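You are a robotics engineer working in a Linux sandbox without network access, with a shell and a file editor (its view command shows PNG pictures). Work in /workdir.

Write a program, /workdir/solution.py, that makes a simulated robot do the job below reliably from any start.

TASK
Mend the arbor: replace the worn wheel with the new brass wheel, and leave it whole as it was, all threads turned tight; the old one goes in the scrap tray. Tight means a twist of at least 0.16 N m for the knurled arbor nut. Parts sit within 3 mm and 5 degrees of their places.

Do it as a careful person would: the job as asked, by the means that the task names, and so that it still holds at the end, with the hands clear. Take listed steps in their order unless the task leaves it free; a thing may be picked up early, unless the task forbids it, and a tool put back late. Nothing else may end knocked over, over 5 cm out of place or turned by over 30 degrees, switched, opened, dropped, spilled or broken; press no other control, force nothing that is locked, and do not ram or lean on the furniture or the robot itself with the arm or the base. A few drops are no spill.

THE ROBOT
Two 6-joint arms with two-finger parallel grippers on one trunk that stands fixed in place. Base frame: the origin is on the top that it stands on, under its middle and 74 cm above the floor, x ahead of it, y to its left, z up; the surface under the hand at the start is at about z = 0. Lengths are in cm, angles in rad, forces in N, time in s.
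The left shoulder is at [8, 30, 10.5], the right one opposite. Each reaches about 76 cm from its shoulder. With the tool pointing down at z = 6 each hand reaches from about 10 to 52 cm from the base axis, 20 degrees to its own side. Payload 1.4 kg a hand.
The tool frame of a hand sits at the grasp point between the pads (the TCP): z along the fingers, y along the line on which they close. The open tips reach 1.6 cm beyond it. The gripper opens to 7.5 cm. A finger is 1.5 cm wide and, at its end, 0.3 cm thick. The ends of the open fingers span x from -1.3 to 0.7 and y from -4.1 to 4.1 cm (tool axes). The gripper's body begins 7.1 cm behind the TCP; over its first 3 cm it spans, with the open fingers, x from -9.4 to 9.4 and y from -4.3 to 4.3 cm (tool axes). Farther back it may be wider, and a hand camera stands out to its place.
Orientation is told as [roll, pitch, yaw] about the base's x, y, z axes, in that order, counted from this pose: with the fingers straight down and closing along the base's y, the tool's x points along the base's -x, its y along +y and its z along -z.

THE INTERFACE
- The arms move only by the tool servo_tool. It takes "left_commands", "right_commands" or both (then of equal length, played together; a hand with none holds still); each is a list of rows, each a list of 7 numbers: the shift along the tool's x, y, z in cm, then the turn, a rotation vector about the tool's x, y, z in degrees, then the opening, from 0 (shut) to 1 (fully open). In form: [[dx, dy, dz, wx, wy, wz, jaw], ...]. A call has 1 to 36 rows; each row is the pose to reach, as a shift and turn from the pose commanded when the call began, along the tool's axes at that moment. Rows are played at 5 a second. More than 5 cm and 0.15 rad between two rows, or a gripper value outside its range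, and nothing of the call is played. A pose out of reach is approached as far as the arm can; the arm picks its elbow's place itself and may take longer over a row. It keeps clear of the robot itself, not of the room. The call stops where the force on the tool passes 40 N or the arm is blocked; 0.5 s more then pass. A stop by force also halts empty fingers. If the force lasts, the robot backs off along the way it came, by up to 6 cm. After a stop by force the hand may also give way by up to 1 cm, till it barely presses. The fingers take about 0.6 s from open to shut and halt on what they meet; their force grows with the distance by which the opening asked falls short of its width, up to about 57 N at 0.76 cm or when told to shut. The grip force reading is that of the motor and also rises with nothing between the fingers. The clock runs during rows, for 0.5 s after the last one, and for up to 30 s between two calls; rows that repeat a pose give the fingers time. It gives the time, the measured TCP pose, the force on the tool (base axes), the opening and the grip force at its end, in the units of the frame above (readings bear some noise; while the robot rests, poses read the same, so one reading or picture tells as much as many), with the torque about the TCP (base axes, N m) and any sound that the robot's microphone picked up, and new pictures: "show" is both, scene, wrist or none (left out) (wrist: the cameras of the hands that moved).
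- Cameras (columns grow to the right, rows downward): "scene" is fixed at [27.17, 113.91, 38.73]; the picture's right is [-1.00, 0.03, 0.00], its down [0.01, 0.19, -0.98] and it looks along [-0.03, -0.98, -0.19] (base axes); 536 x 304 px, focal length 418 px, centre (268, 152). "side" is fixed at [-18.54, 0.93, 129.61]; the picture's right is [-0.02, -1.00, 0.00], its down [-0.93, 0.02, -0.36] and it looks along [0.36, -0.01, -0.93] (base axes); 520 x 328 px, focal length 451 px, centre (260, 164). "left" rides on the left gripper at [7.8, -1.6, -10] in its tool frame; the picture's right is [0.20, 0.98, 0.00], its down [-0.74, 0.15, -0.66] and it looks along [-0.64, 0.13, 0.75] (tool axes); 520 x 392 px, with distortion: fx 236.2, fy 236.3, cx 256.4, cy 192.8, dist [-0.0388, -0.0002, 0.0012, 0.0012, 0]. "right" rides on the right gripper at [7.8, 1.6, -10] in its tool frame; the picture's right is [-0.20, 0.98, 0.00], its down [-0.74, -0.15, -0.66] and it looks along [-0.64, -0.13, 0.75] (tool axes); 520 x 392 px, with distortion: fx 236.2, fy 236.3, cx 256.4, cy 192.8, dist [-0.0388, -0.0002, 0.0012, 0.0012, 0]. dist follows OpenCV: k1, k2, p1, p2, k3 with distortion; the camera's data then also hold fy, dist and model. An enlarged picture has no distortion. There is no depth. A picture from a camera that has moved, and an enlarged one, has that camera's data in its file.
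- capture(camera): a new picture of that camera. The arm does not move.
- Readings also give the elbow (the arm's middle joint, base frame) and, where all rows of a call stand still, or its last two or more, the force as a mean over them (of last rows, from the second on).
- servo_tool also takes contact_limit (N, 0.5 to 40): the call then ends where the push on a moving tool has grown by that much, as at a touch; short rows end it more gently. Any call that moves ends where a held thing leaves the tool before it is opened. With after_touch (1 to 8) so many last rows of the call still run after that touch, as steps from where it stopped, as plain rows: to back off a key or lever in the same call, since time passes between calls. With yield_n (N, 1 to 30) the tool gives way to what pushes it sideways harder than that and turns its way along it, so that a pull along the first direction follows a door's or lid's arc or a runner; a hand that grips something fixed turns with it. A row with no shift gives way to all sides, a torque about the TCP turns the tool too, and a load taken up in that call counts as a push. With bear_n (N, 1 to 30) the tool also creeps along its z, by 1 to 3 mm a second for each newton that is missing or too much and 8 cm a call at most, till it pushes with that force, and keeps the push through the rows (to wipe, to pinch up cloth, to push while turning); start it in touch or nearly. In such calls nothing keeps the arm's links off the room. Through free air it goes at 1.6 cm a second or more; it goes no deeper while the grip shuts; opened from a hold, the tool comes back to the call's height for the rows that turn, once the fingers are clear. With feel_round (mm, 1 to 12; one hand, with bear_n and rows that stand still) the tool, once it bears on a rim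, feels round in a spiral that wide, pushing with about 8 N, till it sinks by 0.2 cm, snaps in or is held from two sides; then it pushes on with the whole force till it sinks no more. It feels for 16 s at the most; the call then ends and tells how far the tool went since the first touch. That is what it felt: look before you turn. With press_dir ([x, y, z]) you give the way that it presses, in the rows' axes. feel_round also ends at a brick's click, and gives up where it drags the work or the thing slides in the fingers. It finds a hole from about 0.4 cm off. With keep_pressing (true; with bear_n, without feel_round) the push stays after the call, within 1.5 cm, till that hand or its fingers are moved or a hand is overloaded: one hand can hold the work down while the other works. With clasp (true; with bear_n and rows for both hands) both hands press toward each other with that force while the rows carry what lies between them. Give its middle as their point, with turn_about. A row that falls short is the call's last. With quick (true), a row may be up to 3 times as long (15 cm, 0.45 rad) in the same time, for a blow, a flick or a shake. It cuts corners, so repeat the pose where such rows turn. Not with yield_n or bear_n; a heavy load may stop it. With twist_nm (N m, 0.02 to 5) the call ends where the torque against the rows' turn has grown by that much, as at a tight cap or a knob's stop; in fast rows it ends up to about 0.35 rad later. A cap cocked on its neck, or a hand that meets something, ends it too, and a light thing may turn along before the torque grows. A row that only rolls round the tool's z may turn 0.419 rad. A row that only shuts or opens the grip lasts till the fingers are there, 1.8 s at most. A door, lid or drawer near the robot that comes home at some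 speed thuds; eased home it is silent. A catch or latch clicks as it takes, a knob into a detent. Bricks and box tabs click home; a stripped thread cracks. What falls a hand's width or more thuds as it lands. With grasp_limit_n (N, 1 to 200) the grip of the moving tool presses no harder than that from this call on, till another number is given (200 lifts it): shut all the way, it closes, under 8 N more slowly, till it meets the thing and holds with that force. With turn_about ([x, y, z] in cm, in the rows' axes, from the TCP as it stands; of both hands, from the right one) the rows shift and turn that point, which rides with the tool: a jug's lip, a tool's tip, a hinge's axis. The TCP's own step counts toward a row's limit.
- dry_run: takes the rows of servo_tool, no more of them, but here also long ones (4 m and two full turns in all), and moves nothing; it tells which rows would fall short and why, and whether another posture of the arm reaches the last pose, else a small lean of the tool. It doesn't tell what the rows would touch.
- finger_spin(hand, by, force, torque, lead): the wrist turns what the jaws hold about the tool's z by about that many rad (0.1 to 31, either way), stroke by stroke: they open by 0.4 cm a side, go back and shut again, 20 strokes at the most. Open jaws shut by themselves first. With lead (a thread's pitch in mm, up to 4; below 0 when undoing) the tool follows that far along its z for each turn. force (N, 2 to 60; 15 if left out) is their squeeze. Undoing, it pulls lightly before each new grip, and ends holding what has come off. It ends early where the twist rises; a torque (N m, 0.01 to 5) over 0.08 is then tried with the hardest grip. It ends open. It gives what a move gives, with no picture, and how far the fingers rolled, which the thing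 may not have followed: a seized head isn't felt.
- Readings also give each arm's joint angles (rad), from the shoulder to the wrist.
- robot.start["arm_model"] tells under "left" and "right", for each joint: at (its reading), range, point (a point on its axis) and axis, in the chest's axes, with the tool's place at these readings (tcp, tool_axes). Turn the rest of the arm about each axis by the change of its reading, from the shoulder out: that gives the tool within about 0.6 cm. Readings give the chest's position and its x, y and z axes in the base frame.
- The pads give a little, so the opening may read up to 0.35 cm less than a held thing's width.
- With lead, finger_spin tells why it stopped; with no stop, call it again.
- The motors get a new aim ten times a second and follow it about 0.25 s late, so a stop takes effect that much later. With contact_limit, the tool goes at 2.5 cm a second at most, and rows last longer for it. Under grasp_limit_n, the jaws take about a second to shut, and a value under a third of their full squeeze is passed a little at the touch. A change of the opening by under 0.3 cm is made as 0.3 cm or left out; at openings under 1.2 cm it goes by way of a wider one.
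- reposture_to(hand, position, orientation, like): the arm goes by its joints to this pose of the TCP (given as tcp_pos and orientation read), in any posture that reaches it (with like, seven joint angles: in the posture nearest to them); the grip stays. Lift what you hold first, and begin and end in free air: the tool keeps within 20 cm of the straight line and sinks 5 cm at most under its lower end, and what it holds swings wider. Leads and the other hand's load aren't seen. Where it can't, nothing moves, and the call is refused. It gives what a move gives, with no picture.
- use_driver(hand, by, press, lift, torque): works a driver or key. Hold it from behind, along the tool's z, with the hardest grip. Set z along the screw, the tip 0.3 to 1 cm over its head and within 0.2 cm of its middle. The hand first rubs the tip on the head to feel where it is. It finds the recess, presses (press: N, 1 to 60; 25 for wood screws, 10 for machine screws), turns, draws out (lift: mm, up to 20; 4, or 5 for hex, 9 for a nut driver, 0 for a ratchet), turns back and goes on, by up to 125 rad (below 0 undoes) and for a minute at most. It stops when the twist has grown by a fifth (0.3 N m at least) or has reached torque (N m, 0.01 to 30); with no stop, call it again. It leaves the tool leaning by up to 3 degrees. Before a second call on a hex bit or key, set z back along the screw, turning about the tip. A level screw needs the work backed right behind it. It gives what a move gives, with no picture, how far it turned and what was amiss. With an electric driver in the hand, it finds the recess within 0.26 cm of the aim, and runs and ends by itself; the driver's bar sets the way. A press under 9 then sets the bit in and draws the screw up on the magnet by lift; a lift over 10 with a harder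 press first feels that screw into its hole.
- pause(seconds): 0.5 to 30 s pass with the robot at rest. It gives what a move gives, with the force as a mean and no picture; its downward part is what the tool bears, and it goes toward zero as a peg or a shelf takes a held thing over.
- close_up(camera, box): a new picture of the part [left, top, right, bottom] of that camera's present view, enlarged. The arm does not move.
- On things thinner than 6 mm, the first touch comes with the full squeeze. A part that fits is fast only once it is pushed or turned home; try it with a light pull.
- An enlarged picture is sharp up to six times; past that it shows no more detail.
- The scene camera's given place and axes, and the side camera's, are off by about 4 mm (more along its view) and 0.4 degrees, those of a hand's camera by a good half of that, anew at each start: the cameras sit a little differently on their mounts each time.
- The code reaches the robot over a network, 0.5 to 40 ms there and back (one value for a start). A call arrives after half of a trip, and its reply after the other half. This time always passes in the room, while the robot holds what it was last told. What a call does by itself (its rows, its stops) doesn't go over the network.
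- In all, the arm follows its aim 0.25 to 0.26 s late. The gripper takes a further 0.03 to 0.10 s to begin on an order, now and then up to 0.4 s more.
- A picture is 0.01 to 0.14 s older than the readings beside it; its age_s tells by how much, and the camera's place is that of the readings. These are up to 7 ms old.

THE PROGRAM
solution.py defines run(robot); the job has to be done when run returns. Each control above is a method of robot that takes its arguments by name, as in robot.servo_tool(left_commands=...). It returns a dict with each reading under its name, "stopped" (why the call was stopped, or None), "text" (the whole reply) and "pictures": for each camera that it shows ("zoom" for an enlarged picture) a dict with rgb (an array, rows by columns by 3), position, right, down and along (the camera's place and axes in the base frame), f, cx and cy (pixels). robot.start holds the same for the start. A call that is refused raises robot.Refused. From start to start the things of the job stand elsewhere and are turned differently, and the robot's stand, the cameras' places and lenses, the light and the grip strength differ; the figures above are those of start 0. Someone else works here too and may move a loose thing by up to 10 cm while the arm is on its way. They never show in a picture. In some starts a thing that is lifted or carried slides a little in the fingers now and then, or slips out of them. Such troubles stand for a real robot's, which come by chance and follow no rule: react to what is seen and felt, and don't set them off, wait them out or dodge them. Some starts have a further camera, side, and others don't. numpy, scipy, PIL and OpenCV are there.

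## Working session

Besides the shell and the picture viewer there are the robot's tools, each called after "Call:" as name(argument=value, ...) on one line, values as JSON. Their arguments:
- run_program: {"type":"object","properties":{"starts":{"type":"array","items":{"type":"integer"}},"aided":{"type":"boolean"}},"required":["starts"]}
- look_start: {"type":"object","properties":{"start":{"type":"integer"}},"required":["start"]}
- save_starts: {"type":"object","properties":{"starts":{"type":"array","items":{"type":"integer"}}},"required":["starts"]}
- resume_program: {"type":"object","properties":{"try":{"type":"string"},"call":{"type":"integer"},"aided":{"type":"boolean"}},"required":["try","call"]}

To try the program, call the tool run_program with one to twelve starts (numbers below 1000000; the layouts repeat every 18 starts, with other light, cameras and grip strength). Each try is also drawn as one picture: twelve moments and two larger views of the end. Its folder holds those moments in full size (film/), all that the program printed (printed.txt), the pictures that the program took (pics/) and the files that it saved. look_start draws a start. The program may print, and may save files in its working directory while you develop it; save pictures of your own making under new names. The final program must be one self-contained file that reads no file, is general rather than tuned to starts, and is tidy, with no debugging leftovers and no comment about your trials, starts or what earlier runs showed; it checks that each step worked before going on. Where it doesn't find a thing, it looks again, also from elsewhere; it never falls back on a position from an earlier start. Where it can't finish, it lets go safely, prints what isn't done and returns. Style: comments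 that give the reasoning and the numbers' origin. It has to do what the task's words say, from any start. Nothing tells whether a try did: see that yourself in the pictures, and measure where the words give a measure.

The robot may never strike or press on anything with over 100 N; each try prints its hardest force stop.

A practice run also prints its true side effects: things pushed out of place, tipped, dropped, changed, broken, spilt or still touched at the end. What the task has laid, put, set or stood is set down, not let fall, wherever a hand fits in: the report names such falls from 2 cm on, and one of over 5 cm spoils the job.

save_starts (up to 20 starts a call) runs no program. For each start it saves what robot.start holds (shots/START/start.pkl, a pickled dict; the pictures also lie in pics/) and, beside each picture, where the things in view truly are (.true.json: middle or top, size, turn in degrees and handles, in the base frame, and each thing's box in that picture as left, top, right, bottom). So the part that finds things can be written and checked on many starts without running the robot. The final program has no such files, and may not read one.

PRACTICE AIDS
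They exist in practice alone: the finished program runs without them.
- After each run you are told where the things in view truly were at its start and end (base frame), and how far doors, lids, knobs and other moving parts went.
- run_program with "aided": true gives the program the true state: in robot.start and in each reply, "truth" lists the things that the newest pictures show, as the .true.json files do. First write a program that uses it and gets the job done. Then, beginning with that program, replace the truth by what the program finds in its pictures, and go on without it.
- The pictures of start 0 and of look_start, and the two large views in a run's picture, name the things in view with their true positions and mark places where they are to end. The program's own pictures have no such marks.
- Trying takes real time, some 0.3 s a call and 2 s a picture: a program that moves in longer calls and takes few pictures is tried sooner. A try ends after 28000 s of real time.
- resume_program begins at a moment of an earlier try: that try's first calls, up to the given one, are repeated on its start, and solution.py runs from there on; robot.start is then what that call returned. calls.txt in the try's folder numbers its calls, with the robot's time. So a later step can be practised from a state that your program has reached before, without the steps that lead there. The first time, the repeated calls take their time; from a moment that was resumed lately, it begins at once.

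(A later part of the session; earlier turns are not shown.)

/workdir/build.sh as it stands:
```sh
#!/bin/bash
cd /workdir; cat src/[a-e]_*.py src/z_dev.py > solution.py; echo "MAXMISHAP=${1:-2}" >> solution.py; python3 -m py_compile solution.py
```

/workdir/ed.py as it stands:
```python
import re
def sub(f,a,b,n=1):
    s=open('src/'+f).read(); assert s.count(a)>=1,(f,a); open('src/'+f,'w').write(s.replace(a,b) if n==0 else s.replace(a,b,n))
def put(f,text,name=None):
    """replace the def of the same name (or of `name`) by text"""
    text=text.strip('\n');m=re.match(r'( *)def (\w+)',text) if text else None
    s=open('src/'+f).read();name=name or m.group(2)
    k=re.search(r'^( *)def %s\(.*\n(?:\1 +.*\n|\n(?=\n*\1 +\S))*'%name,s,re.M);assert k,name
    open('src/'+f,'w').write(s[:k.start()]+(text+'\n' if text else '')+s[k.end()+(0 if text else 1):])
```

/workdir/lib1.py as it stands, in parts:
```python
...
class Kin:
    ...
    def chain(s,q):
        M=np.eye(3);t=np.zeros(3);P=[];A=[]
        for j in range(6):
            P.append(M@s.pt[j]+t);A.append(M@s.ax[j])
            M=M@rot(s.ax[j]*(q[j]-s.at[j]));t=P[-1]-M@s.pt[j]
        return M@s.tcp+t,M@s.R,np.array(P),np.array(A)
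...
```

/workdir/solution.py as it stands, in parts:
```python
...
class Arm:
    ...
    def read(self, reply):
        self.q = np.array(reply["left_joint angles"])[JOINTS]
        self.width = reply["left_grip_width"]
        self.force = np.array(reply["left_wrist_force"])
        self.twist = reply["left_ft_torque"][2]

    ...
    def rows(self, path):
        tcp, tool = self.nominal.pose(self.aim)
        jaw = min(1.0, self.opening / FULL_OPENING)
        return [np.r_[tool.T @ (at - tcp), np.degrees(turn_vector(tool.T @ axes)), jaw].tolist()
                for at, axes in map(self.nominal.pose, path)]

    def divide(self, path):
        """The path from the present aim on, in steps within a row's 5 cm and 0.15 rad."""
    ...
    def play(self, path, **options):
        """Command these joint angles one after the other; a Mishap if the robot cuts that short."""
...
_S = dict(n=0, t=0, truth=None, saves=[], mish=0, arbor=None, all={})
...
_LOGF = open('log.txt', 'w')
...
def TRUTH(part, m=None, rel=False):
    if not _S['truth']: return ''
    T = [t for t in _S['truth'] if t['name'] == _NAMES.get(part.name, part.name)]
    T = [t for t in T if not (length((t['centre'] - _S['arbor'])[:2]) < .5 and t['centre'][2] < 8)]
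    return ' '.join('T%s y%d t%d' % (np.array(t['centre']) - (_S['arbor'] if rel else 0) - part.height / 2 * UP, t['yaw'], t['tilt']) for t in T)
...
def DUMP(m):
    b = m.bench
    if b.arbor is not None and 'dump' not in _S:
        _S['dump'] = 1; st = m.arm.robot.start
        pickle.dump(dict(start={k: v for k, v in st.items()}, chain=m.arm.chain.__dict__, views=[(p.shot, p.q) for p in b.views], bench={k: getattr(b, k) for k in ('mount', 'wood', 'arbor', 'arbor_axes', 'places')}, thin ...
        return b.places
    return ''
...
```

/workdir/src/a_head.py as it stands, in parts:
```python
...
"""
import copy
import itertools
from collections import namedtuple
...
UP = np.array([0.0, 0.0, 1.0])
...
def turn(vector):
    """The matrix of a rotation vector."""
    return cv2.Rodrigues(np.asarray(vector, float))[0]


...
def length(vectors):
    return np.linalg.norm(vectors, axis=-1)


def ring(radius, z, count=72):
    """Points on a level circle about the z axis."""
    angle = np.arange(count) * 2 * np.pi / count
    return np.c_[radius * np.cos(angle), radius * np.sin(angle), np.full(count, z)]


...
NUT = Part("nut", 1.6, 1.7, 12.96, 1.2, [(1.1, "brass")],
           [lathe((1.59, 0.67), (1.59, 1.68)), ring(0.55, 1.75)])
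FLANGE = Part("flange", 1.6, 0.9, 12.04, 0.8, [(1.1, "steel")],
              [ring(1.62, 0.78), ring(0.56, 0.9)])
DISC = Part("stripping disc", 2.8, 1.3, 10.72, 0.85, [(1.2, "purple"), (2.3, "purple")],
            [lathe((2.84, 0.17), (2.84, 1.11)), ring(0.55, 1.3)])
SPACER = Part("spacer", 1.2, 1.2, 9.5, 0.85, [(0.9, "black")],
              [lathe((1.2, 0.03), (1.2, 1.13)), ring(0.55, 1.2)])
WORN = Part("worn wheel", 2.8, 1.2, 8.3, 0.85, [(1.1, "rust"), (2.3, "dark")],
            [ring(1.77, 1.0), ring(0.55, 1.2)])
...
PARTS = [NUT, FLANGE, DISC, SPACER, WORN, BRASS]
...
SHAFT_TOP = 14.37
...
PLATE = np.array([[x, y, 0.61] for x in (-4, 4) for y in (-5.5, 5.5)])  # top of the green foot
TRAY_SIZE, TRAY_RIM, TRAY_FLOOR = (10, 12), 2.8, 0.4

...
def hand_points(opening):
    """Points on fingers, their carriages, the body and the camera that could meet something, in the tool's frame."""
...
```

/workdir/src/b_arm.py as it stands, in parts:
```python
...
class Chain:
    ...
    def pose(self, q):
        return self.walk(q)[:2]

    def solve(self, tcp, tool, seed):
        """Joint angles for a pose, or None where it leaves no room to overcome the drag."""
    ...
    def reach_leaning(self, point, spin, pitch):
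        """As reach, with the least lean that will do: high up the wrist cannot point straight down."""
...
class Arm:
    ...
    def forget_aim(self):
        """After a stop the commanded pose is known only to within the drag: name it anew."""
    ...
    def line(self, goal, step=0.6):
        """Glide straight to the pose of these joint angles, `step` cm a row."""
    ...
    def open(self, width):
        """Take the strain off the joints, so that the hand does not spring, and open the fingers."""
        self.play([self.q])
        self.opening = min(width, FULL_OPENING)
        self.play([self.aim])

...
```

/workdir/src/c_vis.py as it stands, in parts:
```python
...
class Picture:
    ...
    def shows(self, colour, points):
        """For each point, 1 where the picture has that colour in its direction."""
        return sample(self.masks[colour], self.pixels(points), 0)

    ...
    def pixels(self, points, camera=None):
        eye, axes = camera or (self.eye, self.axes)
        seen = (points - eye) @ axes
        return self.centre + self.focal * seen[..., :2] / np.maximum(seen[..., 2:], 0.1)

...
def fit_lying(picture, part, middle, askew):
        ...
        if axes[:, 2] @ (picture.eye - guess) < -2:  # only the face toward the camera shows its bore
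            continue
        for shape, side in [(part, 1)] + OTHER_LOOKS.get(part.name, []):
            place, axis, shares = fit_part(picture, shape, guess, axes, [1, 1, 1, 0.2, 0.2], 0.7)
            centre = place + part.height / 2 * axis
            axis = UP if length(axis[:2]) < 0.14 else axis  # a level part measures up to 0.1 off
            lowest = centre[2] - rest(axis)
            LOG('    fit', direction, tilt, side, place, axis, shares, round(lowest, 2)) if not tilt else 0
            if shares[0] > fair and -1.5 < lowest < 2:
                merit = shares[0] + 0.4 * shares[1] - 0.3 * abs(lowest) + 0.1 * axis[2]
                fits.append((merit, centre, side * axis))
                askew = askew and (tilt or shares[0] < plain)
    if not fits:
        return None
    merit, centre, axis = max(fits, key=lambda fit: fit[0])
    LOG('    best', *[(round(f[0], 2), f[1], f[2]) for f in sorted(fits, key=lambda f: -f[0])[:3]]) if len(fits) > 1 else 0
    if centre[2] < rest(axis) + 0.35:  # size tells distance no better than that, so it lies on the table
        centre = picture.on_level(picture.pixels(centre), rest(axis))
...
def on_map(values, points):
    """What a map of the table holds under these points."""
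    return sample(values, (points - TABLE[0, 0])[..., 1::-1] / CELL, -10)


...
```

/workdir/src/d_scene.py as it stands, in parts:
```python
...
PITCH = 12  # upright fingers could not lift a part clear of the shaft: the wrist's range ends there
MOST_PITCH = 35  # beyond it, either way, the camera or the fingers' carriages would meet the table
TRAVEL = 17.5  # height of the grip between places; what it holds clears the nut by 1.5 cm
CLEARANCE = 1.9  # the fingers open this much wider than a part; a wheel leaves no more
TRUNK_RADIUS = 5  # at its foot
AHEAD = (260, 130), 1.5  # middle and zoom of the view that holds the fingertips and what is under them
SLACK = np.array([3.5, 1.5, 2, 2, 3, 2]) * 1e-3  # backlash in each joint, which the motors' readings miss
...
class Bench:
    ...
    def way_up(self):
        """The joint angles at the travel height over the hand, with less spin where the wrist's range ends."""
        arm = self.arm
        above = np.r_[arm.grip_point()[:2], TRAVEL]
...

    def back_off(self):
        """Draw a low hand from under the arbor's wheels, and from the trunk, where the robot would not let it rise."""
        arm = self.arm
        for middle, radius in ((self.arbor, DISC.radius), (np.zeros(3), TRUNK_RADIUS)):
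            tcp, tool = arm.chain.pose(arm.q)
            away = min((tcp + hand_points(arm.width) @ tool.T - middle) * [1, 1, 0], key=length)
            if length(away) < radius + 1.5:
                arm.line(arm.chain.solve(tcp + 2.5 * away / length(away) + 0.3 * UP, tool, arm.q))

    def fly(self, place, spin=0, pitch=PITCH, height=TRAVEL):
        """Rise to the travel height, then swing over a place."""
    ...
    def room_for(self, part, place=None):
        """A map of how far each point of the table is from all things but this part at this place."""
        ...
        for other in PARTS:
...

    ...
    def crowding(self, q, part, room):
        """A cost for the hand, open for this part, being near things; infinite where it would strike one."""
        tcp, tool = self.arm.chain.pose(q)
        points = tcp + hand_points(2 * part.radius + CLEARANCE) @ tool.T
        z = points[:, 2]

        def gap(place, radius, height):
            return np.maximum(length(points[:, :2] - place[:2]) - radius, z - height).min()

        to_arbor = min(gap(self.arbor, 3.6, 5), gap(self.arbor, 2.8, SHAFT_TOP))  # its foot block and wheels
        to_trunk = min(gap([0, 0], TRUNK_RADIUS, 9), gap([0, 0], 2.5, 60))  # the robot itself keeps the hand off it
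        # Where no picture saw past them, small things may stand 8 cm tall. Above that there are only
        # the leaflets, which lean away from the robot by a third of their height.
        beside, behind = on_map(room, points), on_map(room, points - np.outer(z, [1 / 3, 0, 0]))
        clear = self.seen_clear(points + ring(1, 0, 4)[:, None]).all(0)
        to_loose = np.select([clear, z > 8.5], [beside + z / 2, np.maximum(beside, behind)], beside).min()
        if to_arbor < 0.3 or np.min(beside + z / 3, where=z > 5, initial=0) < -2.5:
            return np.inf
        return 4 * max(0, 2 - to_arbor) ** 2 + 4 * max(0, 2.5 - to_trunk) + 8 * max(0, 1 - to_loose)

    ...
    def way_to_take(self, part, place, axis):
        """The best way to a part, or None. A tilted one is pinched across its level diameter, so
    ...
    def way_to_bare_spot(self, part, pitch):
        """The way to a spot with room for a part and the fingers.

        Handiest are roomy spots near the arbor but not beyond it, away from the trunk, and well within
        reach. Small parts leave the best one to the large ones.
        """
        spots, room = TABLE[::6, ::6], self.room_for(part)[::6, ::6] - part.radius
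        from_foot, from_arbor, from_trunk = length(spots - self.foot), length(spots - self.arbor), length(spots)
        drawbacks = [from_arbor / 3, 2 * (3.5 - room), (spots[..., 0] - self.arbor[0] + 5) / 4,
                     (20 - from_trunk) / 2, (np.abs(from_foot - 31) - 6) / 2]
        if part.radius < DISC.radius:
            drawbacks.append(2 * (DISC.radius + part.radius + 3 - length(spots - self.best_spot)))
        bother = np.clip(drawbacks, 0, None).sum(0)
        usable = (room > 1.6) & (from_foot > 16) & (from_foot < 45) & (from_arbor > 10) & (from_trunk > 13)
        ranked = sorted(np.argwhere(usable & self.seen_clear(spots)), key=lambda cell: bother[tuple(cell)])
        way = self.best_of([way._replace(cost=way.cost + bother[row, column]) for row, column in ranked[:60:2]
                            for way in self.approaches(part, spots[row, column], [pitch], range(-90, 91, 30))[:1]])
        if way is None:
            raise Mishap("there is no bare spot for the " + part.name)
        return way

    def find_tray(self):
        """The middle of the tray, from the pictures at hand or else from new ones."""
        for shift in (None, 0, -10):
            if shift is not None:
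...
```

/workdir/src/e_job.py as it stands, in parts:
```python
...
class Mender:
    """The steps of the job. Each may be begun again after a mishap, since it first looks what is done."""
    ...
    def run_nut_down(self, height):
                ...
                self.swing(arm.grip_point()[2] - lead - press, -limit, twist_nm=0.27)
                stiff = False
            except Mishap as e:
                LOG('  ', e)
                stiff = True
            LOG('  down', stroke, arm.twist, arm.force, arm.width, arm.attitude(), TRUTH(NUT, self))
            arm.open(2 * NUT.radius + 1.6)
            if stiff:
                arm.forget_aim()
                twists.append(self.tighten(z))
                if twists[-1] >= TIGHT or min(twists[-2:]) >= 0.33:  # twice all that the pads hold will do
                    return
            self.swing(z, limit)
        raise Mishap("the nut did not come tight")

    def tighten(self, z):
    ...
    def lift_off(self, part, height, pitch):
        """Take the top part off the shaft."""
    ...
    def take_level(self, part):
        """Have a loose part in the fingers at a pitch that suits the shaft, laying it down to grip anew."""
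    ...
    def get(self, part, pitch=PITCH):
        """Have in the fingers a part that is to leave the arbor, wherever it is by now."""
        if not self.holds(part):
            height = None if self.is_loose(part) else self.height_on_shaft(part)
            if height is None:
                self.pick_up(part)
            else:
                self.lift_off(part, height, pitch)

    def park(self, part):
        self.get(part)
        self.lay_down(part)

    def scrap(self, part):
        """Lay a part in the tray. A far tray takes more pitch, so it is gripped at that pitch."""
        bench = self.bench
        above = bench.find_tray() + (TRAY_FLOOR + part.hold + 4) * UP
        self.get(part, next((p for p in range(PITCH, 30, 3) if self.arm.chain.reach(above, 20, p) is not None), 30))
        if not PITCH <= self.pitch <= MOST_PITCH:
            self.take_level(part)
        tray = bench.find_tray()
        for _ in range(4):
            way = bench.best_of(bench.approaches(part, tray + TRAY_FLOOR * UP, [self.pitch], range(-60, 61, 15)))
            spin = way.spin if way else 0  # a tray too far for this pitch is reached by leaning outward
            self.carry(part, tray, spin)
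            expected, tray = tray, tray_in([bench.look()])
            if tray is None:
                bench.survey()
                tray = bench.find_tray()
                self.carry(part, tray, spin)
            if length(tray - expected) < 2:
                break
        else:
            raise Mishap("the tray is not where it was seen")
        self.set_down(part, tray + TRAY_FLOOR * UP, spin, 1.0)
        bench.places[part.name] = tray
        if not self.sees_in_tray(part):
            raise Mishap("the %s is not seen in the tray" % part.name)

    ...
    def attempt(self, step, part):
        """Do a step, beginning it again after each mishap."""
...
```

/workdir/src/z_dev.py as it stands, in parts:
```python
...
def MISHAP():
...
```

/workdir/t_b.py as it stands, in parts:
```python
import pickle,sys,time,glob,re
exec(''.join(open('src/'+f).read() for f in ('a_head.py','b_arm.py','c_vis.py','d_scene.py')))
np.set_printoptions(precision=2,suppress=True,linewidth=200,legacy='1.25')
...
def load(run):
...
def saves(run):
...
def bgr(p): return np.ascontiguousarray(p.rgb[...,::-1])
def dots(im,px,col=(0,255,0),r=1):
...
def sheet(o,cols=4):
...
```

```bash
cd /workdir && python3 - <<'E'
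from ed import *
A,C,D,J='a_head.py','c_vis.py','d_scene.py','e_job.py'
sub(A,'import copy\n','import contextlib\nimport copy\n')
put(D,'''
    def retreat(self):
        """Raise a low hand that may be caught: the arbor's wheels overhang, and next to its own
        trunk or arm the robot allows only moves that lead away."""
        arm = self.arm
        for middle, radius in ((self.arbor, DISC.radius), (np.zeros(3), TRUNK_RADIUS), (self.foot, FOOT_RADIUS)):
            tcp, tool = arm.chain.pose(arm.q)
            away = min((tcp + hand_points(arm.width) @ tool.T - middle) * [1, 1, 0], key=length)
            if length(away) < radius + 1.5:
                with contextlib.suppress(Mishap):  # if that way is blocked, the way up may yet be free
                    arm.line(arm.chain.solve(tcp + 2.5 * away / length(away) + 0.5 * UP, tool, arm.q))
        arm.line(self.way_up(), step=1.5)
''','back_off')
sub(D,'TRUNK_RADIUS = 5  # at its foot\n','TRUNK_RADIUS, FOOT_RADIUS = 5, 8  # the robot keeps the hand this far from the axes of its trunk and its arm\n')
sub(D,'''        to_trunk = min(gap([0, 0], TRUNK_RADIUS, 9), gap([0, 0], 2.5, 60))  # the robot itself keeps the hand off it
''','''        to_robot = min(gap([0, 0], TRUNK_RADIUS, 9), gap([0, 0], 2.5, 60), gap(self.foot, FOOT_RADIUS, 10))
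''')
sub(D,'2.5 - to_trunk','2.5 - to_robot')
sub(J,'''        arm.forget_aim()
        if arbor is not None and underside[2] < 5:
            try:
                self.bench.back_off()
            except Mishap:  # that way is blocked, but the way up may be free
                arm.forget_aim()
''','''        if arbor is not None and not on_shaft and underside[2] < WORN.seat:
            self.bench.retreat()
        arm.forget_aim()
''')
sub(C,'''            if shares[0] > fair and -1.5 < lowest < 2:
''','''            # A wheel is fitted by its hub, which has the nut's size: there must be wires round it.
            wires = centre + ring(0.8 * part.radius, 0) @ axes.T
            hub_only = part.radius > 2 and picture.shows("ground", wires).mean() > 0.6
            if shares[0] > fair and -1.5 < lowest < 2 and not hub_only:
''')
sub(J,'''                self.lift_off(part, height, pitch)

''','''                self.lift_off(part, height, pitch)
        if not PITCH <= self.pitch <= MOST_PITCH:
            self.take_level(part)

''')
sub(J,'''        if not PITCH <= self.pitch <= MOST_PITCH:
            self.take_level(part)
        tray =''','        tray =')
sub(J,'"""Have in the fingers a part that is to leave the arbor, wherever it is by now."""','"""Have a part that is to leave the arbor in the fingers, fit to be laid flat, wherever it is by now."""')
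sub(J,'''            if way is None:
                return None
            bench.fly(place, way.spin, way.pitch)
            arm.open(2 * part.radius + CLEARANCE)
            for above in (9, 4):
                arm.line(arm.chain.reach_leaning(place + (part.hold + above) * UP, way.spin, way.pitch), step=1.5)
''','''            if way is None and lie is None:  # seen from beside, it may turn out to lie better
                beside = place + ring(3.5, 0)
                way = bench.way_to_take(part, beside[np.argmax(on_map(bench.room_for(part, place), beside))], axis)
            if way is None:
                return None
            bench.fly(way.place, way.spin, way.pitch)
            arm.open(2 * part.radius + CLEARANCE)
            for above in (9, 4):
                hover = (place if above == 4 else way.place) + (part.hold + above) * UP
                arm.line(arm.chain.reach_leaning(hover, way.spin, way.pitch), step=1.5)
''')
E
cat src/x4.py; cat > /tmp/t.py <<'E'
import sys;sys.path.insert(0,'.')
from t_b import *
b=load('030_start67');b.best_of=lambda ways:sorted(ways,key=lambda w:w.cost);print(b.arbor)
for ang in range(0,360,30):
    d=turn(np.radians(ang)*UP)[:,0];o=[]
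    for P,r,z,ax in ((WORN,4,2.75,.95*d+.3*UP),(WORN,6,.4,UP),(NUT,4.6,.6,UP),(SPACER,4.2,.6,UP),(SPACER,6,0,UP)):
        w=b.way_to_take(P,b.arbor+r*d+z*UP,ax);o.append('%-16s'%str((w[0].spin,w[0].pitch,round(w[0].cost)) if w else None))
    print(ang,*o)
E
python3 /tmp/t.py
```

```text
def run(robot):
    arm=Arm(robot);ch=arm.chain;arm.open(4.3);why={}
    for ang in (25,60,-10):
      for pitch in (-30,0,12,26,42,55):
        out=[]
        for spin in range(-105,106,15):
            best='  -'
            for d in (11,9.5,8.5,7.5,6.5):
                p=np.r_[d*np.cos(np.radians(ang)),d*np.sin(np.radians(ang)),.85]
                path=[ch.reach_leaning(p+16*UP,spin,pitch),ch.reach(p+4*UP,spin,pitch),ch.reach(p-.5*UP,spin,pitch)]
                if any(q is None for q in path):
                    best=best+'j' ;break
                t=robot.dry_run(left_commands=arm.rows(path))['text']
                if 'every row is in reach' not in t: why[__import__('re').sub(r'[\d.]+','#',t)]=t;break
                best='%4.1f'%d
            out.append('%5s'%best)
        print(ang,'%3d'%pitch,*out)
    for t in list(why.values())[:4]:print(t[:500])
[26.26  4.34  0.  ]
0 None             (75, 0, 38)      None             None             (75, 0, 46)     
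30 (-105, 26, 82)   (-90, 42, 44)    (75, -30, 74)    (75, -30, 87)    (105, 0, 48)    
60 (-75, 42, 68)    (-75, 42, 25)    (105, -30, 76)   (105, -30, 102)  (-75, 42, 45)   
90 (-45, 42, 70)    (-45, 42, 33)    None             None             (-45, 42, 41)   
120 (-15, 42, 67)    (-15, 42, 21)    None             None             (-15, 42, 35)   
150 (30, 42, 66)     (30, 42, 24)     None             None             (30, 42, 41)    
180 (60, 42, 65)     (45, 42, 30)     None             None             (-90, 0, 36)    
210 (90, 42, 73)     (90, 42, 43)     (90, 42, 62)     (-90, -30, 87)   (90, 42, 48)    
240 (-75, -30, 182)  (-30, 0, 43)     (-75, -30, 83)   None             (-30, 0, 51)    
270 None             (0, 0, 46)       None             None             (0, 0, 50)      
300 None             (30, 0, 48)      None             None             (30, 0, 58)     
330 None             None             None             None             None            
```

```bash
cd /workdir && cat > /tmp/t2.py <<'E'
import sys;sys.path.insert(0,'.')
from t_b import *
b=load('030_start66');o=[]
S=[s for s in saves('030_start66') if s['tag']=='table' and s['n'] in (475,482,491)]
for p in [s['p'] for s in S]+b.views[14:17]:
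    im=bgr(p).copy()
    for z in (.6,5): dots(im,p.pixels(b.arbor+np.array([[x,y,z] for x in (-2.5,2.5) for y in (-2.5,2.5)])@b.arbor_axes.T),(0,0,255),2)
    o.append(cv2.resize(im,(390,294)))
sheet(o,3)
E
python3 /tmp/t2.py
```

```text
(no output)
```

View /workdir/view/m.png

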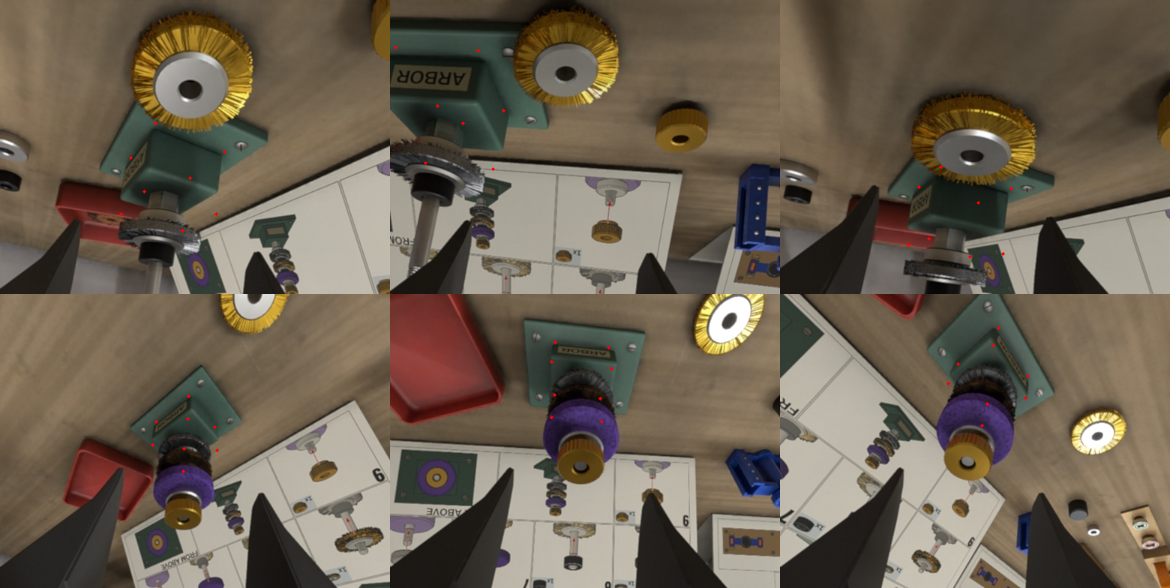

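```bash
cd /workdir && python3 - <<'E'
from ed import *
A,C,D,J='a_head.py','c_vis.py','d_scene.py','e_job.py'
sub(D,'''        to_arbor = min(gap(self.arbor, 3.6, 5), gap(self.arbor, 2.8, SHAFT_TOP))  # its foot block and wheels
''','''        to_block = (np.abs((points - self.arbor) @ self.arbor_axes) - BLOCK).max(1).min()
        to_arbor = min(to_block, gap(self.arbor, DISC.radius, SHAFT_TOP))
''')
sub(A,'TRAY_SIZE, ','BLOCK = (2.5, 2.5, 4)  # a top corner of the block on that foot\nTRAY_SIZE, ')
E
python3 /tmp/t.py
cat > src/x6.py <<'E'
def _run(robot):
    m=Mender(robot);b=m.bench;arm=m.arm
    m.attempt(m.inspect,NUT);LOG('==','x',DUMP(m))
    for P in (NUT,FLANGE,DISC,SPACER):m.attempt(m.park,P)
    rs=np.random.RandomState(int(abs(arm.q[1])*1e6)%9999);dead=[]
    def drop(P):
        m.get(P);b.fly(b.arbor,0,m.pitch)
        d=turn(np.radians(rs.uniform(70,290))*UP)[:,0];r=rs.uniform(.7,3)**2
        a,c=arm.chain.reach_leaning(b.arbor+12*d+TRAVEL*UP,0,12),arm.q
        e=arm.chain.reach_leaning(b.arbor+r*d+TRAVEL*UP,0,12)
        if rs.rand()<.4:arm.play([a])
        steps=arm.divide([e]);k=len(steps);rows=arm.rows(steps+steps[-1:]*8)
        for w in rows[max(k-rs.randint(2),0):k+4]:w[6]=min(1,(arm.width+1.2)/7.5)
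        arm.read(robot.servo_tool(left_commands=rows));arm.aim=arm.q;m.upset=True
        robot.pause(seconds=2);robot.capture(camera='scene')
    for k in range(NDROP):
        P=PARTS[::-1][k%6]
        if P.name in dead:continue
        try:
            LOG('== drop',P.name);m.attempt(drop,P);T=TRUTH(P,rel=True);LOG('== fetch',P.name,T);n0=_S['n']
            m.attempt(m.scrap if P is WORN else m.park,P)
            if _S['n']-n0>150:print('slow',P.name,T,n0,_S['n']-n0)
        except GiveUp as e:print('FAIL',P.name,TRUTH(P,rel=True),_S['n'],e);dead.append(P.name)
    m.attempt(m.withdraw,P)
def print(*a,_p=print):
    if not str(a[0]).startswith('Mishap'):_p(*a)
def LOG(*a): _LOGF.write(' '.join(map(str,('%d/%ds' % (_S['n'], _S['t']),)+a))+'\n');_LOGF.flush()
NDROP=12
E
./build.sh 60 && cat src/x6.py >> solution.py && python3 -m py_compile solution.py
```

```text
[26.26  4.34  0.  ]
0 None             (75, 0, 38)      None             None             (75, 0, 43)     
30 (-105, 26, 82)   (105, 0, 38)     (75, -30, 66)    (75, -30, 75)    (105, 0, 47)    
60 (-75, 42, 68)    (-75, 42, 25)    (105, -30, 69)   (105, -30, 90)   (-75, 42, 45)   
90 (-45, 42, 70)    (-45, 42, 33)    None             None             (-45, 42, 41)   
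120 (-15, 42, 67)    (-15, 42, 21)    None             None             (-15, 42, 35)   
150 (30, 42, 66)     (30, 42, 24)     None             None             (30, 42, 41)    
180 (60, 42, 65)     (45, 42, 30)     (-105, -30, 83)  None             (-90, 0, 34)    
210 (90, 42, 73)     (90, 42, 43)     (90, 42, 62)     (-90, -30, 75)   (90, 42, 48)    
240 (-75, -30, 176)  (-30, 0, 39)     (-75, -30, 74)   (-75, -30, 94)   (-30, 0, 48)    
270 None             (0, 0, 44)       None             None             (0, 0, 46)      
300 None             (30, 0, 34)      None             None             (30, 0, 55)     
330 None             (60, 0, 38)      None             None             (60, 0, 32)     
```

Call:
run_program(starts=[72,73,75,76,77,84], aided=true)

```text
start 72: the program ran to its end; ended at 4140 s after 3042 calls; force stops 0; side effects: pd body tipped; ab brass wheel on the floor; pd body was pushed out of place; ab worn wheel was dropped, not set down; ab nut was dropped, not set down; picture: runs/031_start72/film.png
truly, at the start (base frame, cm): arbor flange middle [26.5, 5.0, 5.5], turned -90.0 degrees; steel wire wheel middle [26.5, 5.0, 6.5], turned -90.0 degrees; arbor spacer middle [26.5, 5.0, 7.7], turned -90.0 degrees; brass wheel middle [26.8, 19.8, 0.6], turned 10.0 degrees; arbor spacer middle [26.5, 5.0, 10.1], turned -90.0 degrees; stripping disc middle [26.5, 5.0, 11.4], turned -90.0 degrees; arbor flange middle [26.5, 5.0, 12.5], turned -90.0 degrees; knurled arbor nut middle [26.5, 5.0, 13.8], turned -90.0 degrees; worn wheel middle [26.5, 5.0, 8.9], turned -90.0 degrees; scrap top [31.8, -14.0, 0.4], turned -107.0 degrees; pedal body middle [35.5, 30.5, 3.9], turned -90.0 degrees; pedal dust cap middle [27.5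, 28.2, 1.1], turned -90.0 degrees; scrap tray middle [31.8, -14.0, 1.4], turned -107.0 degrees; pedal reflector middle [21.0, 45.6, 3.7], turned -90.0 degrees; pedal leaflet middle [57.4, 51.0, 13.3], turned -90.0 degrees; pedal reflector middle [21.0, 49.2, 3.7], turned -90.0 degrees
truly, at the end (base frame, cm): 
FAIL brass wheel T[-255.3   65.3  -74. ] y159 t0 397 the brass wheel was not found where the hand can take it
slow worn wheel T[  4.6 -18.7   0.4] y-161 t0 925 390
FAIL spacer T[ 1.  11.4  0. ] y-60 t0 1459 the spacer was not found where the hand can take it
FAIL flange T[-6.5  10.    0.05] y-28 t0 2817 there were too many mishaps
slow nut T[-7.5  -9.6   0.05] y11 t0 2841 199

start 73: the program ran to its end; ended at 2393 s after 1493 calls; force stops 0; side effects: ab worn wheel was dropped, not set down; ab nut was dropped, not set down; picture: runs/031_start73/film.png
truly, at the start (base frame, cm): steel wire wheel middle [26.5, 5.0, 6.5], turned -90.0 degrees; arbor spacer middle [26.5, 5.0, 7.7], turned -90.0 degrees; brass wheel middle [26.5, 19.4, 0.6], turned -34.0 degrees; stripping disc middle [26.5, 5.0, 11.4], turned -90.0 degrees; arbor flange middle [26.5, 5.0, 12.5], turned -90.0 degrees; knurled arbor nut middle [26.5, 5.0, 13.8], turned -90.0 degrees; worn wheel middle [26.5, 5.0, 8.9], turned -90.0 degrees; scrap top [24.9, -9.5, 0.4], turned -86.0 degrees; pedal body middle [35.5, 30.5, 3.9], turned -90.0 degrees; pedal dust cap middle [27.5, 28.2, 1.1], turned -90.0 degrees; knurled axle nut middle [27.5, 34.5, 0.6], turned -90.0 degrees; small green bearing middle [21.0, 34.5, 1.7], turned -90.0 degrees; large red bearing middle [21.0, 40.0, 1.7], turned -90.0 degrees; pedal reflector middle [21.0, 45.6, 3.7], turned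 -90.0 degrees; scrap tray middle [24.9, -9.5, 1.4], turned -86.0 degrees; pedal leaflet middle [57.4, 51.0, 13.3], turned -90.0 degrees
truly, at the end (base frame, cm): steel wire wheel middle [26.5, 5.0, 6.5], turned -90.0 degrees; arbor spacer middle [26.5, 5.0, 7.7], turned -88.0 degrees; brass wheel middle [26.5, 19.0, 0.6], turned -150.0 degrees; arbor spacer middle [26.5, 5.0, 8.9], turned -123.0 degrees; stripping disc middle [14.0, 8.3, 0.7], turned 74.0 degrees; arbor flange middle [14.7, -3.4, 0.5], turned 4.0 degrees; knurled arbor nut middle [19.4, 14.6, 0.9], turned -158.0 degrees; worn wheel middle [24.9, -10.6, 1.0], turned -136.0 degrees; scrap top [25.0, -10.6, 0.4], turned -85.0 degrees; pedal body middle [35.5, 30.5, 3.9], turned -90.0 degrees; pedal dust cap middle [27.5, 28.2, 1.1], turned -90.0 degrees; knurled axle nut middle [27.5, 34.5, 0.6], turned -90.0 degrees; small green bearing middle [21.0, 34.6, 1.7], turned -88.0 degrees; large red bearing middle [21.0, 40.0, 1.7], turned -90.0 degrees; pedal reflector middle [21.0, 45.6, 3.7], turned -90.0 degrees; scrap tray middle [25.0, -10.6, 1.4], turned -85.0 degrees
FAIL spacer T[0.  0.  8.3] y-124 t0 471 the spacer was not found where the hand can take it
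slow nut T[-4.1  -6.5   0.75] y111 t90 727 291

start 75: the program ran to its end; ended at 2316 s after 1514 calls; force stops 0; side effects: ab spacer on the floor; ab strip disc on the floor; ab worn wheel was dropped, not set down; ab nut was dropped, not set down; picture: runs/031_start75/film.png
truly, at the start (base frame, cm): arbor flange middle [31.5, 5.0, 5.5], turned -90.0 degrees; steel wire wheel middle [31.5, 5.0, 6.5], turned -90.0 degrees; arbor spacer middle [31.5, 5.0, 7.7], turned -90.0 degrees; brass wheel middle [10.9, 1.5, 0.6], turned 103.0 degrees; arbor spacer middle [31.5, 5.0, 10.1], turned -90.0 degrees; stripping disc middle [31.5, 5.0, 11.4], turned -90.0 degrees; arbor flange middle [31.5, 5.0, 12.5], turned -90.0 degrees; knurled arbor nut middle [31.5, 5.0, 13.8], turned -90.0 degrees; worn wheel middle [31.5, 5.0, 8.9], turned -90.0 degrees; scrap top [35.1, -16.5, 0.4], turned -67.0 degrees; pedal body middle [40.5, 30.5, 3.9], turned -90.0 degrees; pedal dust cap middle [32.5, 28.2, 1.1], turned -90.0 degrees; knurled axle nut middle [32.5, 34.5, 0.6], turned -90.0 degrees; small green bearing middle [26.0, 34.5, 1.7], turned -90.0 degrees; scrap tray middle [35.1, -16.5, 1.4], turned -67.0 degrees; large red bearing middle [26.0, 40.0, 1.7], turned -90.0 degrees
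truly, at the end (base frame, cm): 
FAIL spacer T[ 1.5 13.4  0. ] y-173 t0 1181 the spacer was not found where the hand can take it
FAIL stripping disc T[-11.5   -6.4    0.05] y-133 t0 1264 the stripping disc was not found where the hand can take it

start 76: the program ran to its end; ended at 2656 s after 1744 calls; force stops 0; side effects: ab nut was dropped, not set down; ab worn wheel was dropped, not set down; picture: runs/031_start76/film.png
truly, at the start (base frame, cm): steel wire wheel middle [31.5, 10.0, 6.5], turned -90.0 degrees; arbor spacer middle [31.5, 10.0, 7.7], turned -90.0 degrees; brass wheel middle [24.6, 17.9, 0.6], turned -31.0 degrees; arbor spacer middle [31.5, 10.0, 10.1], turned -90.0 degrees; stripping disc middle [31.5, 10.0, 11.4], turned -90.0 degrees; arbor flange middle [31.5, 10.0, 12.5], turned -90.0 degrees; knurled arbor nut middle [31.5, 10.0, 13.8], turned -90.0 degrees; worn wheel middle [31.5, 10.0, 8.9], turned -90.0 degrees; scrap top [20.7, -6.7, 0.4], turned -59.0 degrees; pedal body middle [40.5, 35.5, 3.9], turned -90.0 degrees; pedal dust cap middle [32.5, 33.2, 1.1], turned -90.0 degrees; knurled axle nut middle [32.5, 39.5, 0.6], turned -90.0 degrees; large red bearing middle [26.0, 45.0, 1.7], turned -90.0 degrees; pedal reflector middle [26.0, 50.6, 3.7], turned -90.0 degrees; arbor leaflet middle [51.8, 2.6, 13.3], turned -107.0 degrees; pedal reflector middle [26.0, 54.2, 3.7], turned -90.0 degrees
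truly, at the end (base frame, cm): steel wire wheel middle [31.5, 10.0, 6.5], turned -90.0 degrees; arbor spacer middle [31.5, 10.0, 7.7], turned -90.0 degrees; brass wheel middle [21.9, 19.9, 0.6], turned -146.0 degrees; arbor spacer middle [27.1, 26.6, 0.6], turned -121.0 degrees; stripping disc middle [15.4, 6.5, 0.7], turned -4.0 degrees; arbor flange middle [37.2, 0.2, 0.5], turned -24.0 degrees; knurled arbor nut middle [25.6, 18.9, 1.5], turned 99.0 degrees; worn wheel middle [20.3, -6.5, 1.0], turned 31.0 degrees; scrap top [20.6, -6.8, 0.4], turned -58.0 degrees; pedal dust cap middle [32.5, 33.2, 1.1], turned -90.0 degrees; pedal body middle [40.6, 35.5, 3.9], turned -89.0 degrees; knurled axle nut middle [32.5, 39.5, 0.6], turned -90.0 degrees; large red bearing middle [26.0, 45.0, 1.7], turned -90.0 degrees; pedal reflector middle [26.0, 50.6, 3.7], turned -90.0 degrees; pedal reflector middle [26.0, 54.2, 3.7], turned -90.0 degrees; scrap tray middle [20.6, -6.8, 1.4], turned -58.0 degrees
slow brass wheel T[-9.5 -0.6  1.3] y-120 t0 243 260
FAIL flange T[ 5.7  -9.8   0.05] y-24 t180 1080 there were too many mishaps
FAIL nut T[-5.9   8.9   0.65] y99 t90 1742 the nut was not found where the hand can take it

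start 77: the program ran to its end; ended at 4395 s after 2978 calls; force stops 1, the hardest at 40 N; side effects: pd body tipped; pd body was pushed out of place; ab scrap is still touched; ab worn wheel was dropped, not set down; ab nut was dropped, not set down; picture: runs/031_start77/film.png
truly, at the start (base frame, cm): steel wire wheel middle [31.5, 5.0, 6.5], turned -90.0 degrees; brass wheel middle [30.8, 18.0, 0.6], turned -129.0 degrees; stripping disc middle [31.5, 5.0, 11.4], turned -90.0 degrees; arbor flange middle [31.5, 5.0, 12.5], turned -90.0 degrees; knurled arbor nut middle [31.5, 5.0, 13.8], turned -90.0 degrees; worn wheel middle [31.5, 5.0, 8.9], turned -90.0 degrees; scrap top [32.4, -15.1, 0.4], turned -116.0 degrees; pedal body middle [40.5, 30.5, 3.9], turned -90.0 degrees; pedal dust cap middle [32.5, 28.2, 1.1], turned -90.0 degrees; knurled axle nut middle [32.5, 34.5, 0.6], turned -90.0 degrees; small green bearing middle [26.0, 34.5, 1.7], turned -90.0 degrees; scrap tray middle [32.4, -15.1, 1.4], turned -116.0 degrees; large red bearing middle [26.0, 40.0, 1.7], turned -90.0 degrees; pedal reflector middle [26.0, 45.6, 3.7], turned -90.0 degrees; pedal reflector middle [26.0, 49.2, 3.7], turned -90.0 degrees; pedal parts board middle [26.0, 51.0, 1.2], turned -90.0 degrees
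truly, at the end (base frame, cm): steel wire wheel middle [31.5, 5.0, 6.5], turned -92.0 degrees; arbor spacer middle [31.5, 5.0, 7.7], turned -92.0 degrees; brass wheel middle [19.6, -7.4, 0.6], turned 156.0 degrees; arbor spacer middle [28.1, 14.7, 0.6], turned -81.0 degrees; stripping disc middle [37.5, 17.7, 0.7], turned -179.0 degrees; arbor flange middle [27.0, -4.6, 0.5], turned 151.0 degrees; knurled arbor nut middle [24.9, 19.8, 0.9], turned 42.0 degrees; worn wheel middle [3.2, 6.8, 0.6], turned -174.0 degrees; scrap top [9.6, 14.1, 3.1], turned 104.0 degrees; pedal dust cap middle [32.4, 28.4, 1.1], turned -94.0 degrees; small green bearing middle [26.0, 34.5, 1.7], turned -90.0 degrees; knurled axle nut middle [32.5, 34.5, 0.6], turned -90.0 degrees; large red bearing middle [26.0, 40.0, 1.7], turned -90.0 degrees; pedal body middle [43.3, 32.1, 1.4], turned -86.0 degrees; pedal reflector middle [26.0, 45.6, 3.7], turned -90.0 degrees; pedal reflector middle [26.0, 49.2, 3.7], turned -90.0 degrees
slow spacer T[  1.7 -12.4   0. ] y-99 t180 370 211
FAIL worn wheel T[-28.3   1.9   0. ] y-174 t0 2646 there were too many mishaps

start 84: the program ran to its end; ended at 3295 s after 2174 calls; force stops 0; side effects: ab nut was dropped, not set down; ab worn wheel was dropped, not set down; picture: runs/031_start84/film.png
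truly, at the start (base frame, cm): arbor flange middle [26.5, 5.0, 5.5], turned -90.0 degrees; steel wire wheel middle [26.5, 5.0, 6.5], turned -90.0 degrees; arbor spacer middle [26.5, 5.0, 7.7], turned -90.0 degrees; brass wheel middle [20.8, 17.1, 0.6], turned -137.0 degrees; arbor spacer middle [26.5, 5.0, 10.1], turned -90.0 degrees; stripping disc middle [26.5, 5.0, 11.4], turned -90.0 degrees; arbor flange middle [26.5, 5.0, 12.5], turned -90.0 degrees; knurled arbor nut middle [26.5, 5.0, 13.8], turned -90.0 degrees; worn wheel middle [26.5, 5.0, 8.9], turned -90.0 degrees; scrap top [26.3, -9.9, 0.4], turned -71.0 degrees; pedal body middle [35.5, 30.5, 3.9], turned -90.0 degrees; pedal dust cap middle [27.5, 28.2, 1.1], turned -90.0 degrees; knurled axle nut middle [27.5, 34.5, 0.6], turned -90.0 degrees; small green bearing middle [21.0, 34.5, 1.7], turned -90.0 degrees; scrap tray middle [26.3, -9.9, 1.4], turned -71.0 degrees; pedal leaflet middle [57.4, 51.0, 13.3], turned -90.0 degrees
truly, at the end (base frame, cm): arbor flange middle [26.5, 5.0, 5.5], turned -90.0 degrees; steel wire wheel middle [26.5, 5.0, 6.5], turned -90.0 degrees; arbor spacer middle [26.5, 5.0, 7.7], turned -90.0 degrees; brass wheel middle [32.7, 13.8, 0.6], turned 163.0 degrees; arbor spacer middle [26.5, 5.0, 8.9], turned -78.0 degrees; stripping disc middle [22.8, 17.3, 0.7], turned 174.0 degrees; arbor flange middle [25.2, -9.6, 0.9], turned -136.0 degrees; knurled arbor nut middle [15.3, -10.7, 0.9], turned -65.0 degrees; worn wheel middle [25.6, -10.0, 1.9], turned -176.0 degrees; scrap top [26.3, -10.0, 0.4], turned -71.0 degrees; pedal body middle [35.5, 30.5, 3.9], turned -90.0 degrees; pedal dust cap middle [27.5, 28.2, 1.1], turned -90.0 degrees; knurled axle nut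 middle [27.5, 34.5, 0.6], turned -90.0 degrees; small green bearing middle [21.0, 34.5, 1.7], turned -90.0 degrees; scrap tray middle [26.3, -10.0, 1.4], turned -71.0 degrees; pedal parts board middle [21.0, 51.0, 1.2], turned -90.0 degrees
FAIL brass wheel T[ 1.4  1.5 11.5] y129 t85 393 the brass wheel was not found where the hand can take it
FAIL spacer T[0.  0.  8.3] y-78 t0 680 the spacer was not found where the hand can take it
FAIL flange T[ -1.3  -14.6    0.45] y-136 t0 1534 there were too many mishaps
slow nut T[-20.2    2.3    0.75] y-128 t90 1558 153
slow nut T[-16.8    2.2    0.05] y10 t180 2020 152
```

```bash
cd /workdir; cat > lg3.sh <<'E'
#!/bin/bash
# lg3.sh run from to [pattern]
awk -F/ -v a=$2 -v b=$3 '$1>=a && $1<=b' runs/$1/log.txt | grep -E "${4:-==|MISHAP|attitude|gripped|measure| set |sightings}" | sed -E "s/array|[(),']//g; s/([0-9]\.[0-9])[0-9]+/\1/g; s/\/[0-9]+s//; s/ +/ /g; s/\[ /[/g; s/ \]/]/g; s/ -?0\.0?\]/]/g; s/rank //; s/ y-?[0-9]+ / /; s/measure [a-z ]+/m/; s/attitude/a/; s/stopped in row.*left the tool.*measured one/left/" | cut -c1-120
E
chmod +x lg3.sh; ./lg3.sh 031_start72 1340 1460; echo; ./lg3.sh 031_start72 1460 2817 "==|MISHAP" | tail -14
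```

```text
1369 sightings spacer [[16.5 4.7] [-0.2 -18.]] new [[47. 2.] [45. -9.7] [51.2 33.2]]
1370 a [16.5 4.7] -15 12 15.2 0 52
1375 m[16.5 4.7] T[27.5 16.4] t0
1377 m[27. 2.7] T[27.5 16.4] t0
1378 m[24.7 -4.5] T[27.5 16.4] t0
1382 a [-0.2 -18.] -90 12 1.0 3 40
1388 m[-0.2 -18.] T[27.5 16.4] t0
1390 m[-10. -14.7] T[27.5 16.4] t0
1391 a [47. 2.] 15 34 55.9 0 42
1397 m[47. 2.] T[27.5 16.4] t0
1399 m[47.7 -10.] T[27.5 16.4] t0
1400 a [45. -9.7] 0 34 67.7 0 18
1406 m[45. -9.7] T[27.5 16.4] t0
1408 a [51.2 33.2] -105 12 29.6 0 83
1414 m[51.2 33.2] T[27.5 16.4] t0
1444 sightings spacer [[47.5 15.] [31.5 -11.] [-10. -12.]] new -10
1445 a [47.5 15.] 15 34 34.2 0 64
1450 m[47.5 15.] T[27.5 16.4] t0
1452 a [31.5 -11.] -60 18 36.6 0 59
1458 m[31.5 -11.] T[27.5 16.4] t0
1459 a None 0
1459 a None 0
1459 == drop stripping disc
1460 a [15.5 7.] -75 12 0.8 0 64

1479 == fetch stripping disc T[-10.3 2.7] t178
1539 == drop flange
1560 == fetch flange T[-6.5 10.] t0
1698 MISHAP flange the fingers closed to 0.0 cm not on the flange [46.3 1.6 1.5] T[20. 15.] t0
1814 MISHAP flange the hand met something above the flange [51.1 42.4 6.4] T[20. 15.] t0
1919 MISHAP flange the hand met something above the flange [44.8 -8.5 2.2] T[20. 15.] t0
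2075 MISHAP flange the hand met something above the flange [47.8 0.8 3.7] T[20. 15.] t0
2184 MISHAP flange the hand met something above the flange [50.3 43.1 2.4] T[20. 15.] t0
2323 MISHAP flange the hand met something above the flange [47.6 -10.8 3.2] T[20. 15.] t0
2462 MISHAP flange the fingers closed to 0.0 cm not on the flange [49.9 33.5 1.5] T[20. 15.] t0
2556 MISHAP flange the hand met something above the flange [50.1 43.4 2.4] T[20. 15.] t0
2692 MISHAP flange the hand met something above the flange [50.0 33.6 2.4] T[20. 15.] t0
2815 MISHAP flange the hand met something above the flange [54.0 33.7 8.1] T[20. 15.] t0
2817 == drop nut
```

```bash
cd /workdir && ./lg3.sh 031_start72 1314 1345 . | head; echo; ./lg3.sh 031_start72 1539 1640 | head -24; grep -E "==| set " runs/031_start72/log.txt | sed -E "s/\/[0-9]+s//; s/ +/ /g" | awk '/set/{print $1,$2,$3,$(NF-5),$(NF-4),$(NF-3),$(NF-2),$NF; next}{print}' | cut -c1-70 | head -40
```

```text
1315 in tray [30.8 -15.2] [[31. -15.2] 1.0]
1315 == drop spacer
1316 a [27.5 16.] 15 12 0.2 0 70
1322 m[27.5 16.] T[27.5 16.4] t0
1322 fit 0 0 1 [27.0 16.2] [0. 0. 1.] [0.9 0.4] 0.0
1324 m[27.0 16.2] T[27.5 16.4] t0
1324 fit 0 0 1 [27.1 16.1] [0. 0. 1.] [0.9 0.6] -0.0
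1328 gripped [0.0 0.] [0. -1.5 -0.8] 2.2 12.0
1334 == fetch spacer T[1. 11.4] t0
1341 shaft spacer [0.3 0.2 0.2 0.1 0.0] [] T[27.5 16.4] t0

1539 == drop flange
1540 a [33.5 14.5] 0 12 0.0 0 69
1546 m[33.5 14.5] T[20. 15.] t0
1548 m[33.0 14.7] T[20. 15.] t0
1553 gripped [-0.1 -0.1] [3.7 -1.5 -0.1] 3.0 12.0
1560 == fetch flange T[-6.5 10.] t0
1595 sightings flange [[35. -10.2] [-0.5 -20.] [51.7 42.5]] new [[47. 2.] [45. -9.7] [51.2 33.2]]
1596 a [35. -10.2] 0 12 12.6 0 56
1601 m[35. -10.2] T[20. 15.] t0
1603 m[45. -8.5] T[20. 15.] t0
1640 a None 37
50 == x {'brass wheel': array([26. , 19.5, 0. ])}
139 set nut 8.6] T[19. -4.6 0.05] t1
163 set flange 8.5] T[20. 15. 0.05] t1
188 set stripping 10.1] T[16. 7.7 0.05] t1
215 set spacer T[32.1 15. 0. ] t1
218 == drop brass wheel
238 == fetch brass wheel T[-255.3 65.3 -74. ] y159 t0
397 == drop worn wheel
419 == fetch worn wheel T[ -3.3 -17.8 0. ] y85 t0
475 set worn T[ 31.1 -13.7 0.4] t1
479 == drop spacer
499 == fetch spacer T[-8.1 0.9 0. ] y-89 t0
556 set spacer 7.2] T[28.1 16.2 0.1] t6
581 set spacer T[27.5 16.4 0. ] t1
584 == drop stripping disc
611 == fetch stripping disc T[ -2.3 -10.1 0.05] y133 t180
666 set stripping 8.7] T[16.2 7.7 0.05] t178
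669 == drop flange
691 == fetch flange T[-6.5 10. 0.05] y-28 t0
748 set flange 5.4] T[20. 15. 0.05] t0
772 set flange 6.8] T[20. 15. 0.05] t0
775 == drop nut
795 == fetch nut T[-7.5 -9.6 0.05] y11 t0
852 set nut 10.2] T[19. -4.6 0.05] t0
855 == drop worn wheel
925 == fetch worn wheel T[ 4.6 -18.7 0.4] y-161 t0
1286 set worn T[ 31.1 -13.7 0.4] t0
1311 set worn T[ 31.1 -13.7 0.4] t0
1315 == drop spacer
1334 == fetch spacer T[ 1. 11.4 0. ] y-60 t0
1459 == drop stripping disc
1479 == fetch stripping disc T[-10.3 2.7 0.05] y24 t178
1536 set stripping 16.6] T[16.2 7.7 0.05] t178
1539 == drop flange
1560 == fetch flange T[-6.5 10. 0.05] y-28 t0
2817 == drop nut
2841 == fetch nut T[-7.5 -9.6 0.05] y11 t0
2905 set nut 3.9] T[19. -4.6 0.05] t0
3005 set nut 4.5] T[19. -4.6 0.05] t0
3037 set nut 3.6] T[19. -4.6 0.05] t0
```

```bash
cd /workdir && ./lg3.sh 031_start72 238 397 "sightings|attitude|MISHAP"; echo; ./lg3.sh 031_start77 370 581 "sightings|attitude|MISHAP|gripped"; ls runs/031_start77/pics | grep -c true; ls runs/031_start77/pics | sed -n 20,24p
```

```text
273 sightings brass wheel [[49.7 21.5]] new [[-1.7 -20.2] [56.7 46.7]]
274 a [49.7 21.5] -30 42 68.9 0 24
280 a [47.7 22.1 1.9] -75 42 94.9 0 16
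287 a [48.8 19.8 1.0] -15 34 54.6 0 26
296 a [49.2 19.3 1.0] 90 12 82.1 0 14
305 a [50.7 19.3 1.2] 90 12 109.3 0 4
312 a [51.7 19.5 1.8] 90 0 113.3 0 2
344 a None 26
348 a None 4
349 a [56.7 46.7] -15 34 92.7 0 10
356 a [57.9 46.2 2.5] 0 34 142.5 0 4
363 a [58.4 47.8 3.3] -15 26 139.2 0 5
368 a None 0
397 sightings brass wheel [] new -10

405 sightings spacer [[32. -7.2] [30. -18.5] [-1.7 -16.5]] new [[31.7 -7.5] [12. -3.7] [-2. -18.7]]
406 a [32. -7.2] 45 0 17.9 0 67
415 MISHAP spacer the hand met something above the spacer [31.4 -7.5 2.0] T[33.2 -7.4] t180
453 sightings spacer [[32. -7.5] [18. -4.2] [30. -18.7]] new [[31.7 -7.5] [11.7 -4.] [-2. -18.7]]
454 a [32. -7.5] -105 12 21.6 0 66
463 MISHAP spacer the hand met something above the spacer [31.5 -7.5 3.3] T[33.2 -7.4] t180
501 sightings spacer [[32. -7.5] [30.5 -19.2] [-0.2 -14.7]] new [[31.7 -7.5] [11.7 -4.] [-1.7 -18.5]]
502 a [32. -7.5] 15 12 21.5 0 66
514 gripped [-0.2 -0.0 0.3] [-0.7 -1.1 8.5] 2.6 12.0
516 a [27.5 16.] 30 12.0 4.7 0 30
519 MISHAP spacer the spacer slipped from the fingers [27.2 15.8 11.1] T[28.3 16.3 10.1] t174
557 sightings spacer [[27. 18.] [39.5 4.2] [25.5 7.5]] new [[31.5 11.5] [26. 11.] [25.7 2.5]]
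558 a [27. 18.] 60 12 6.9 0 93
569 gripped [0.0 0.0] [0.2 -0.6 -0.5] 2.2 12.0
571 a [24.5 -5.] -30 12.0 5.6 0 30
0
016_zoom.png
018_zoom.json
018_zoom.png
020_zoom.json
020_zoom.png
```

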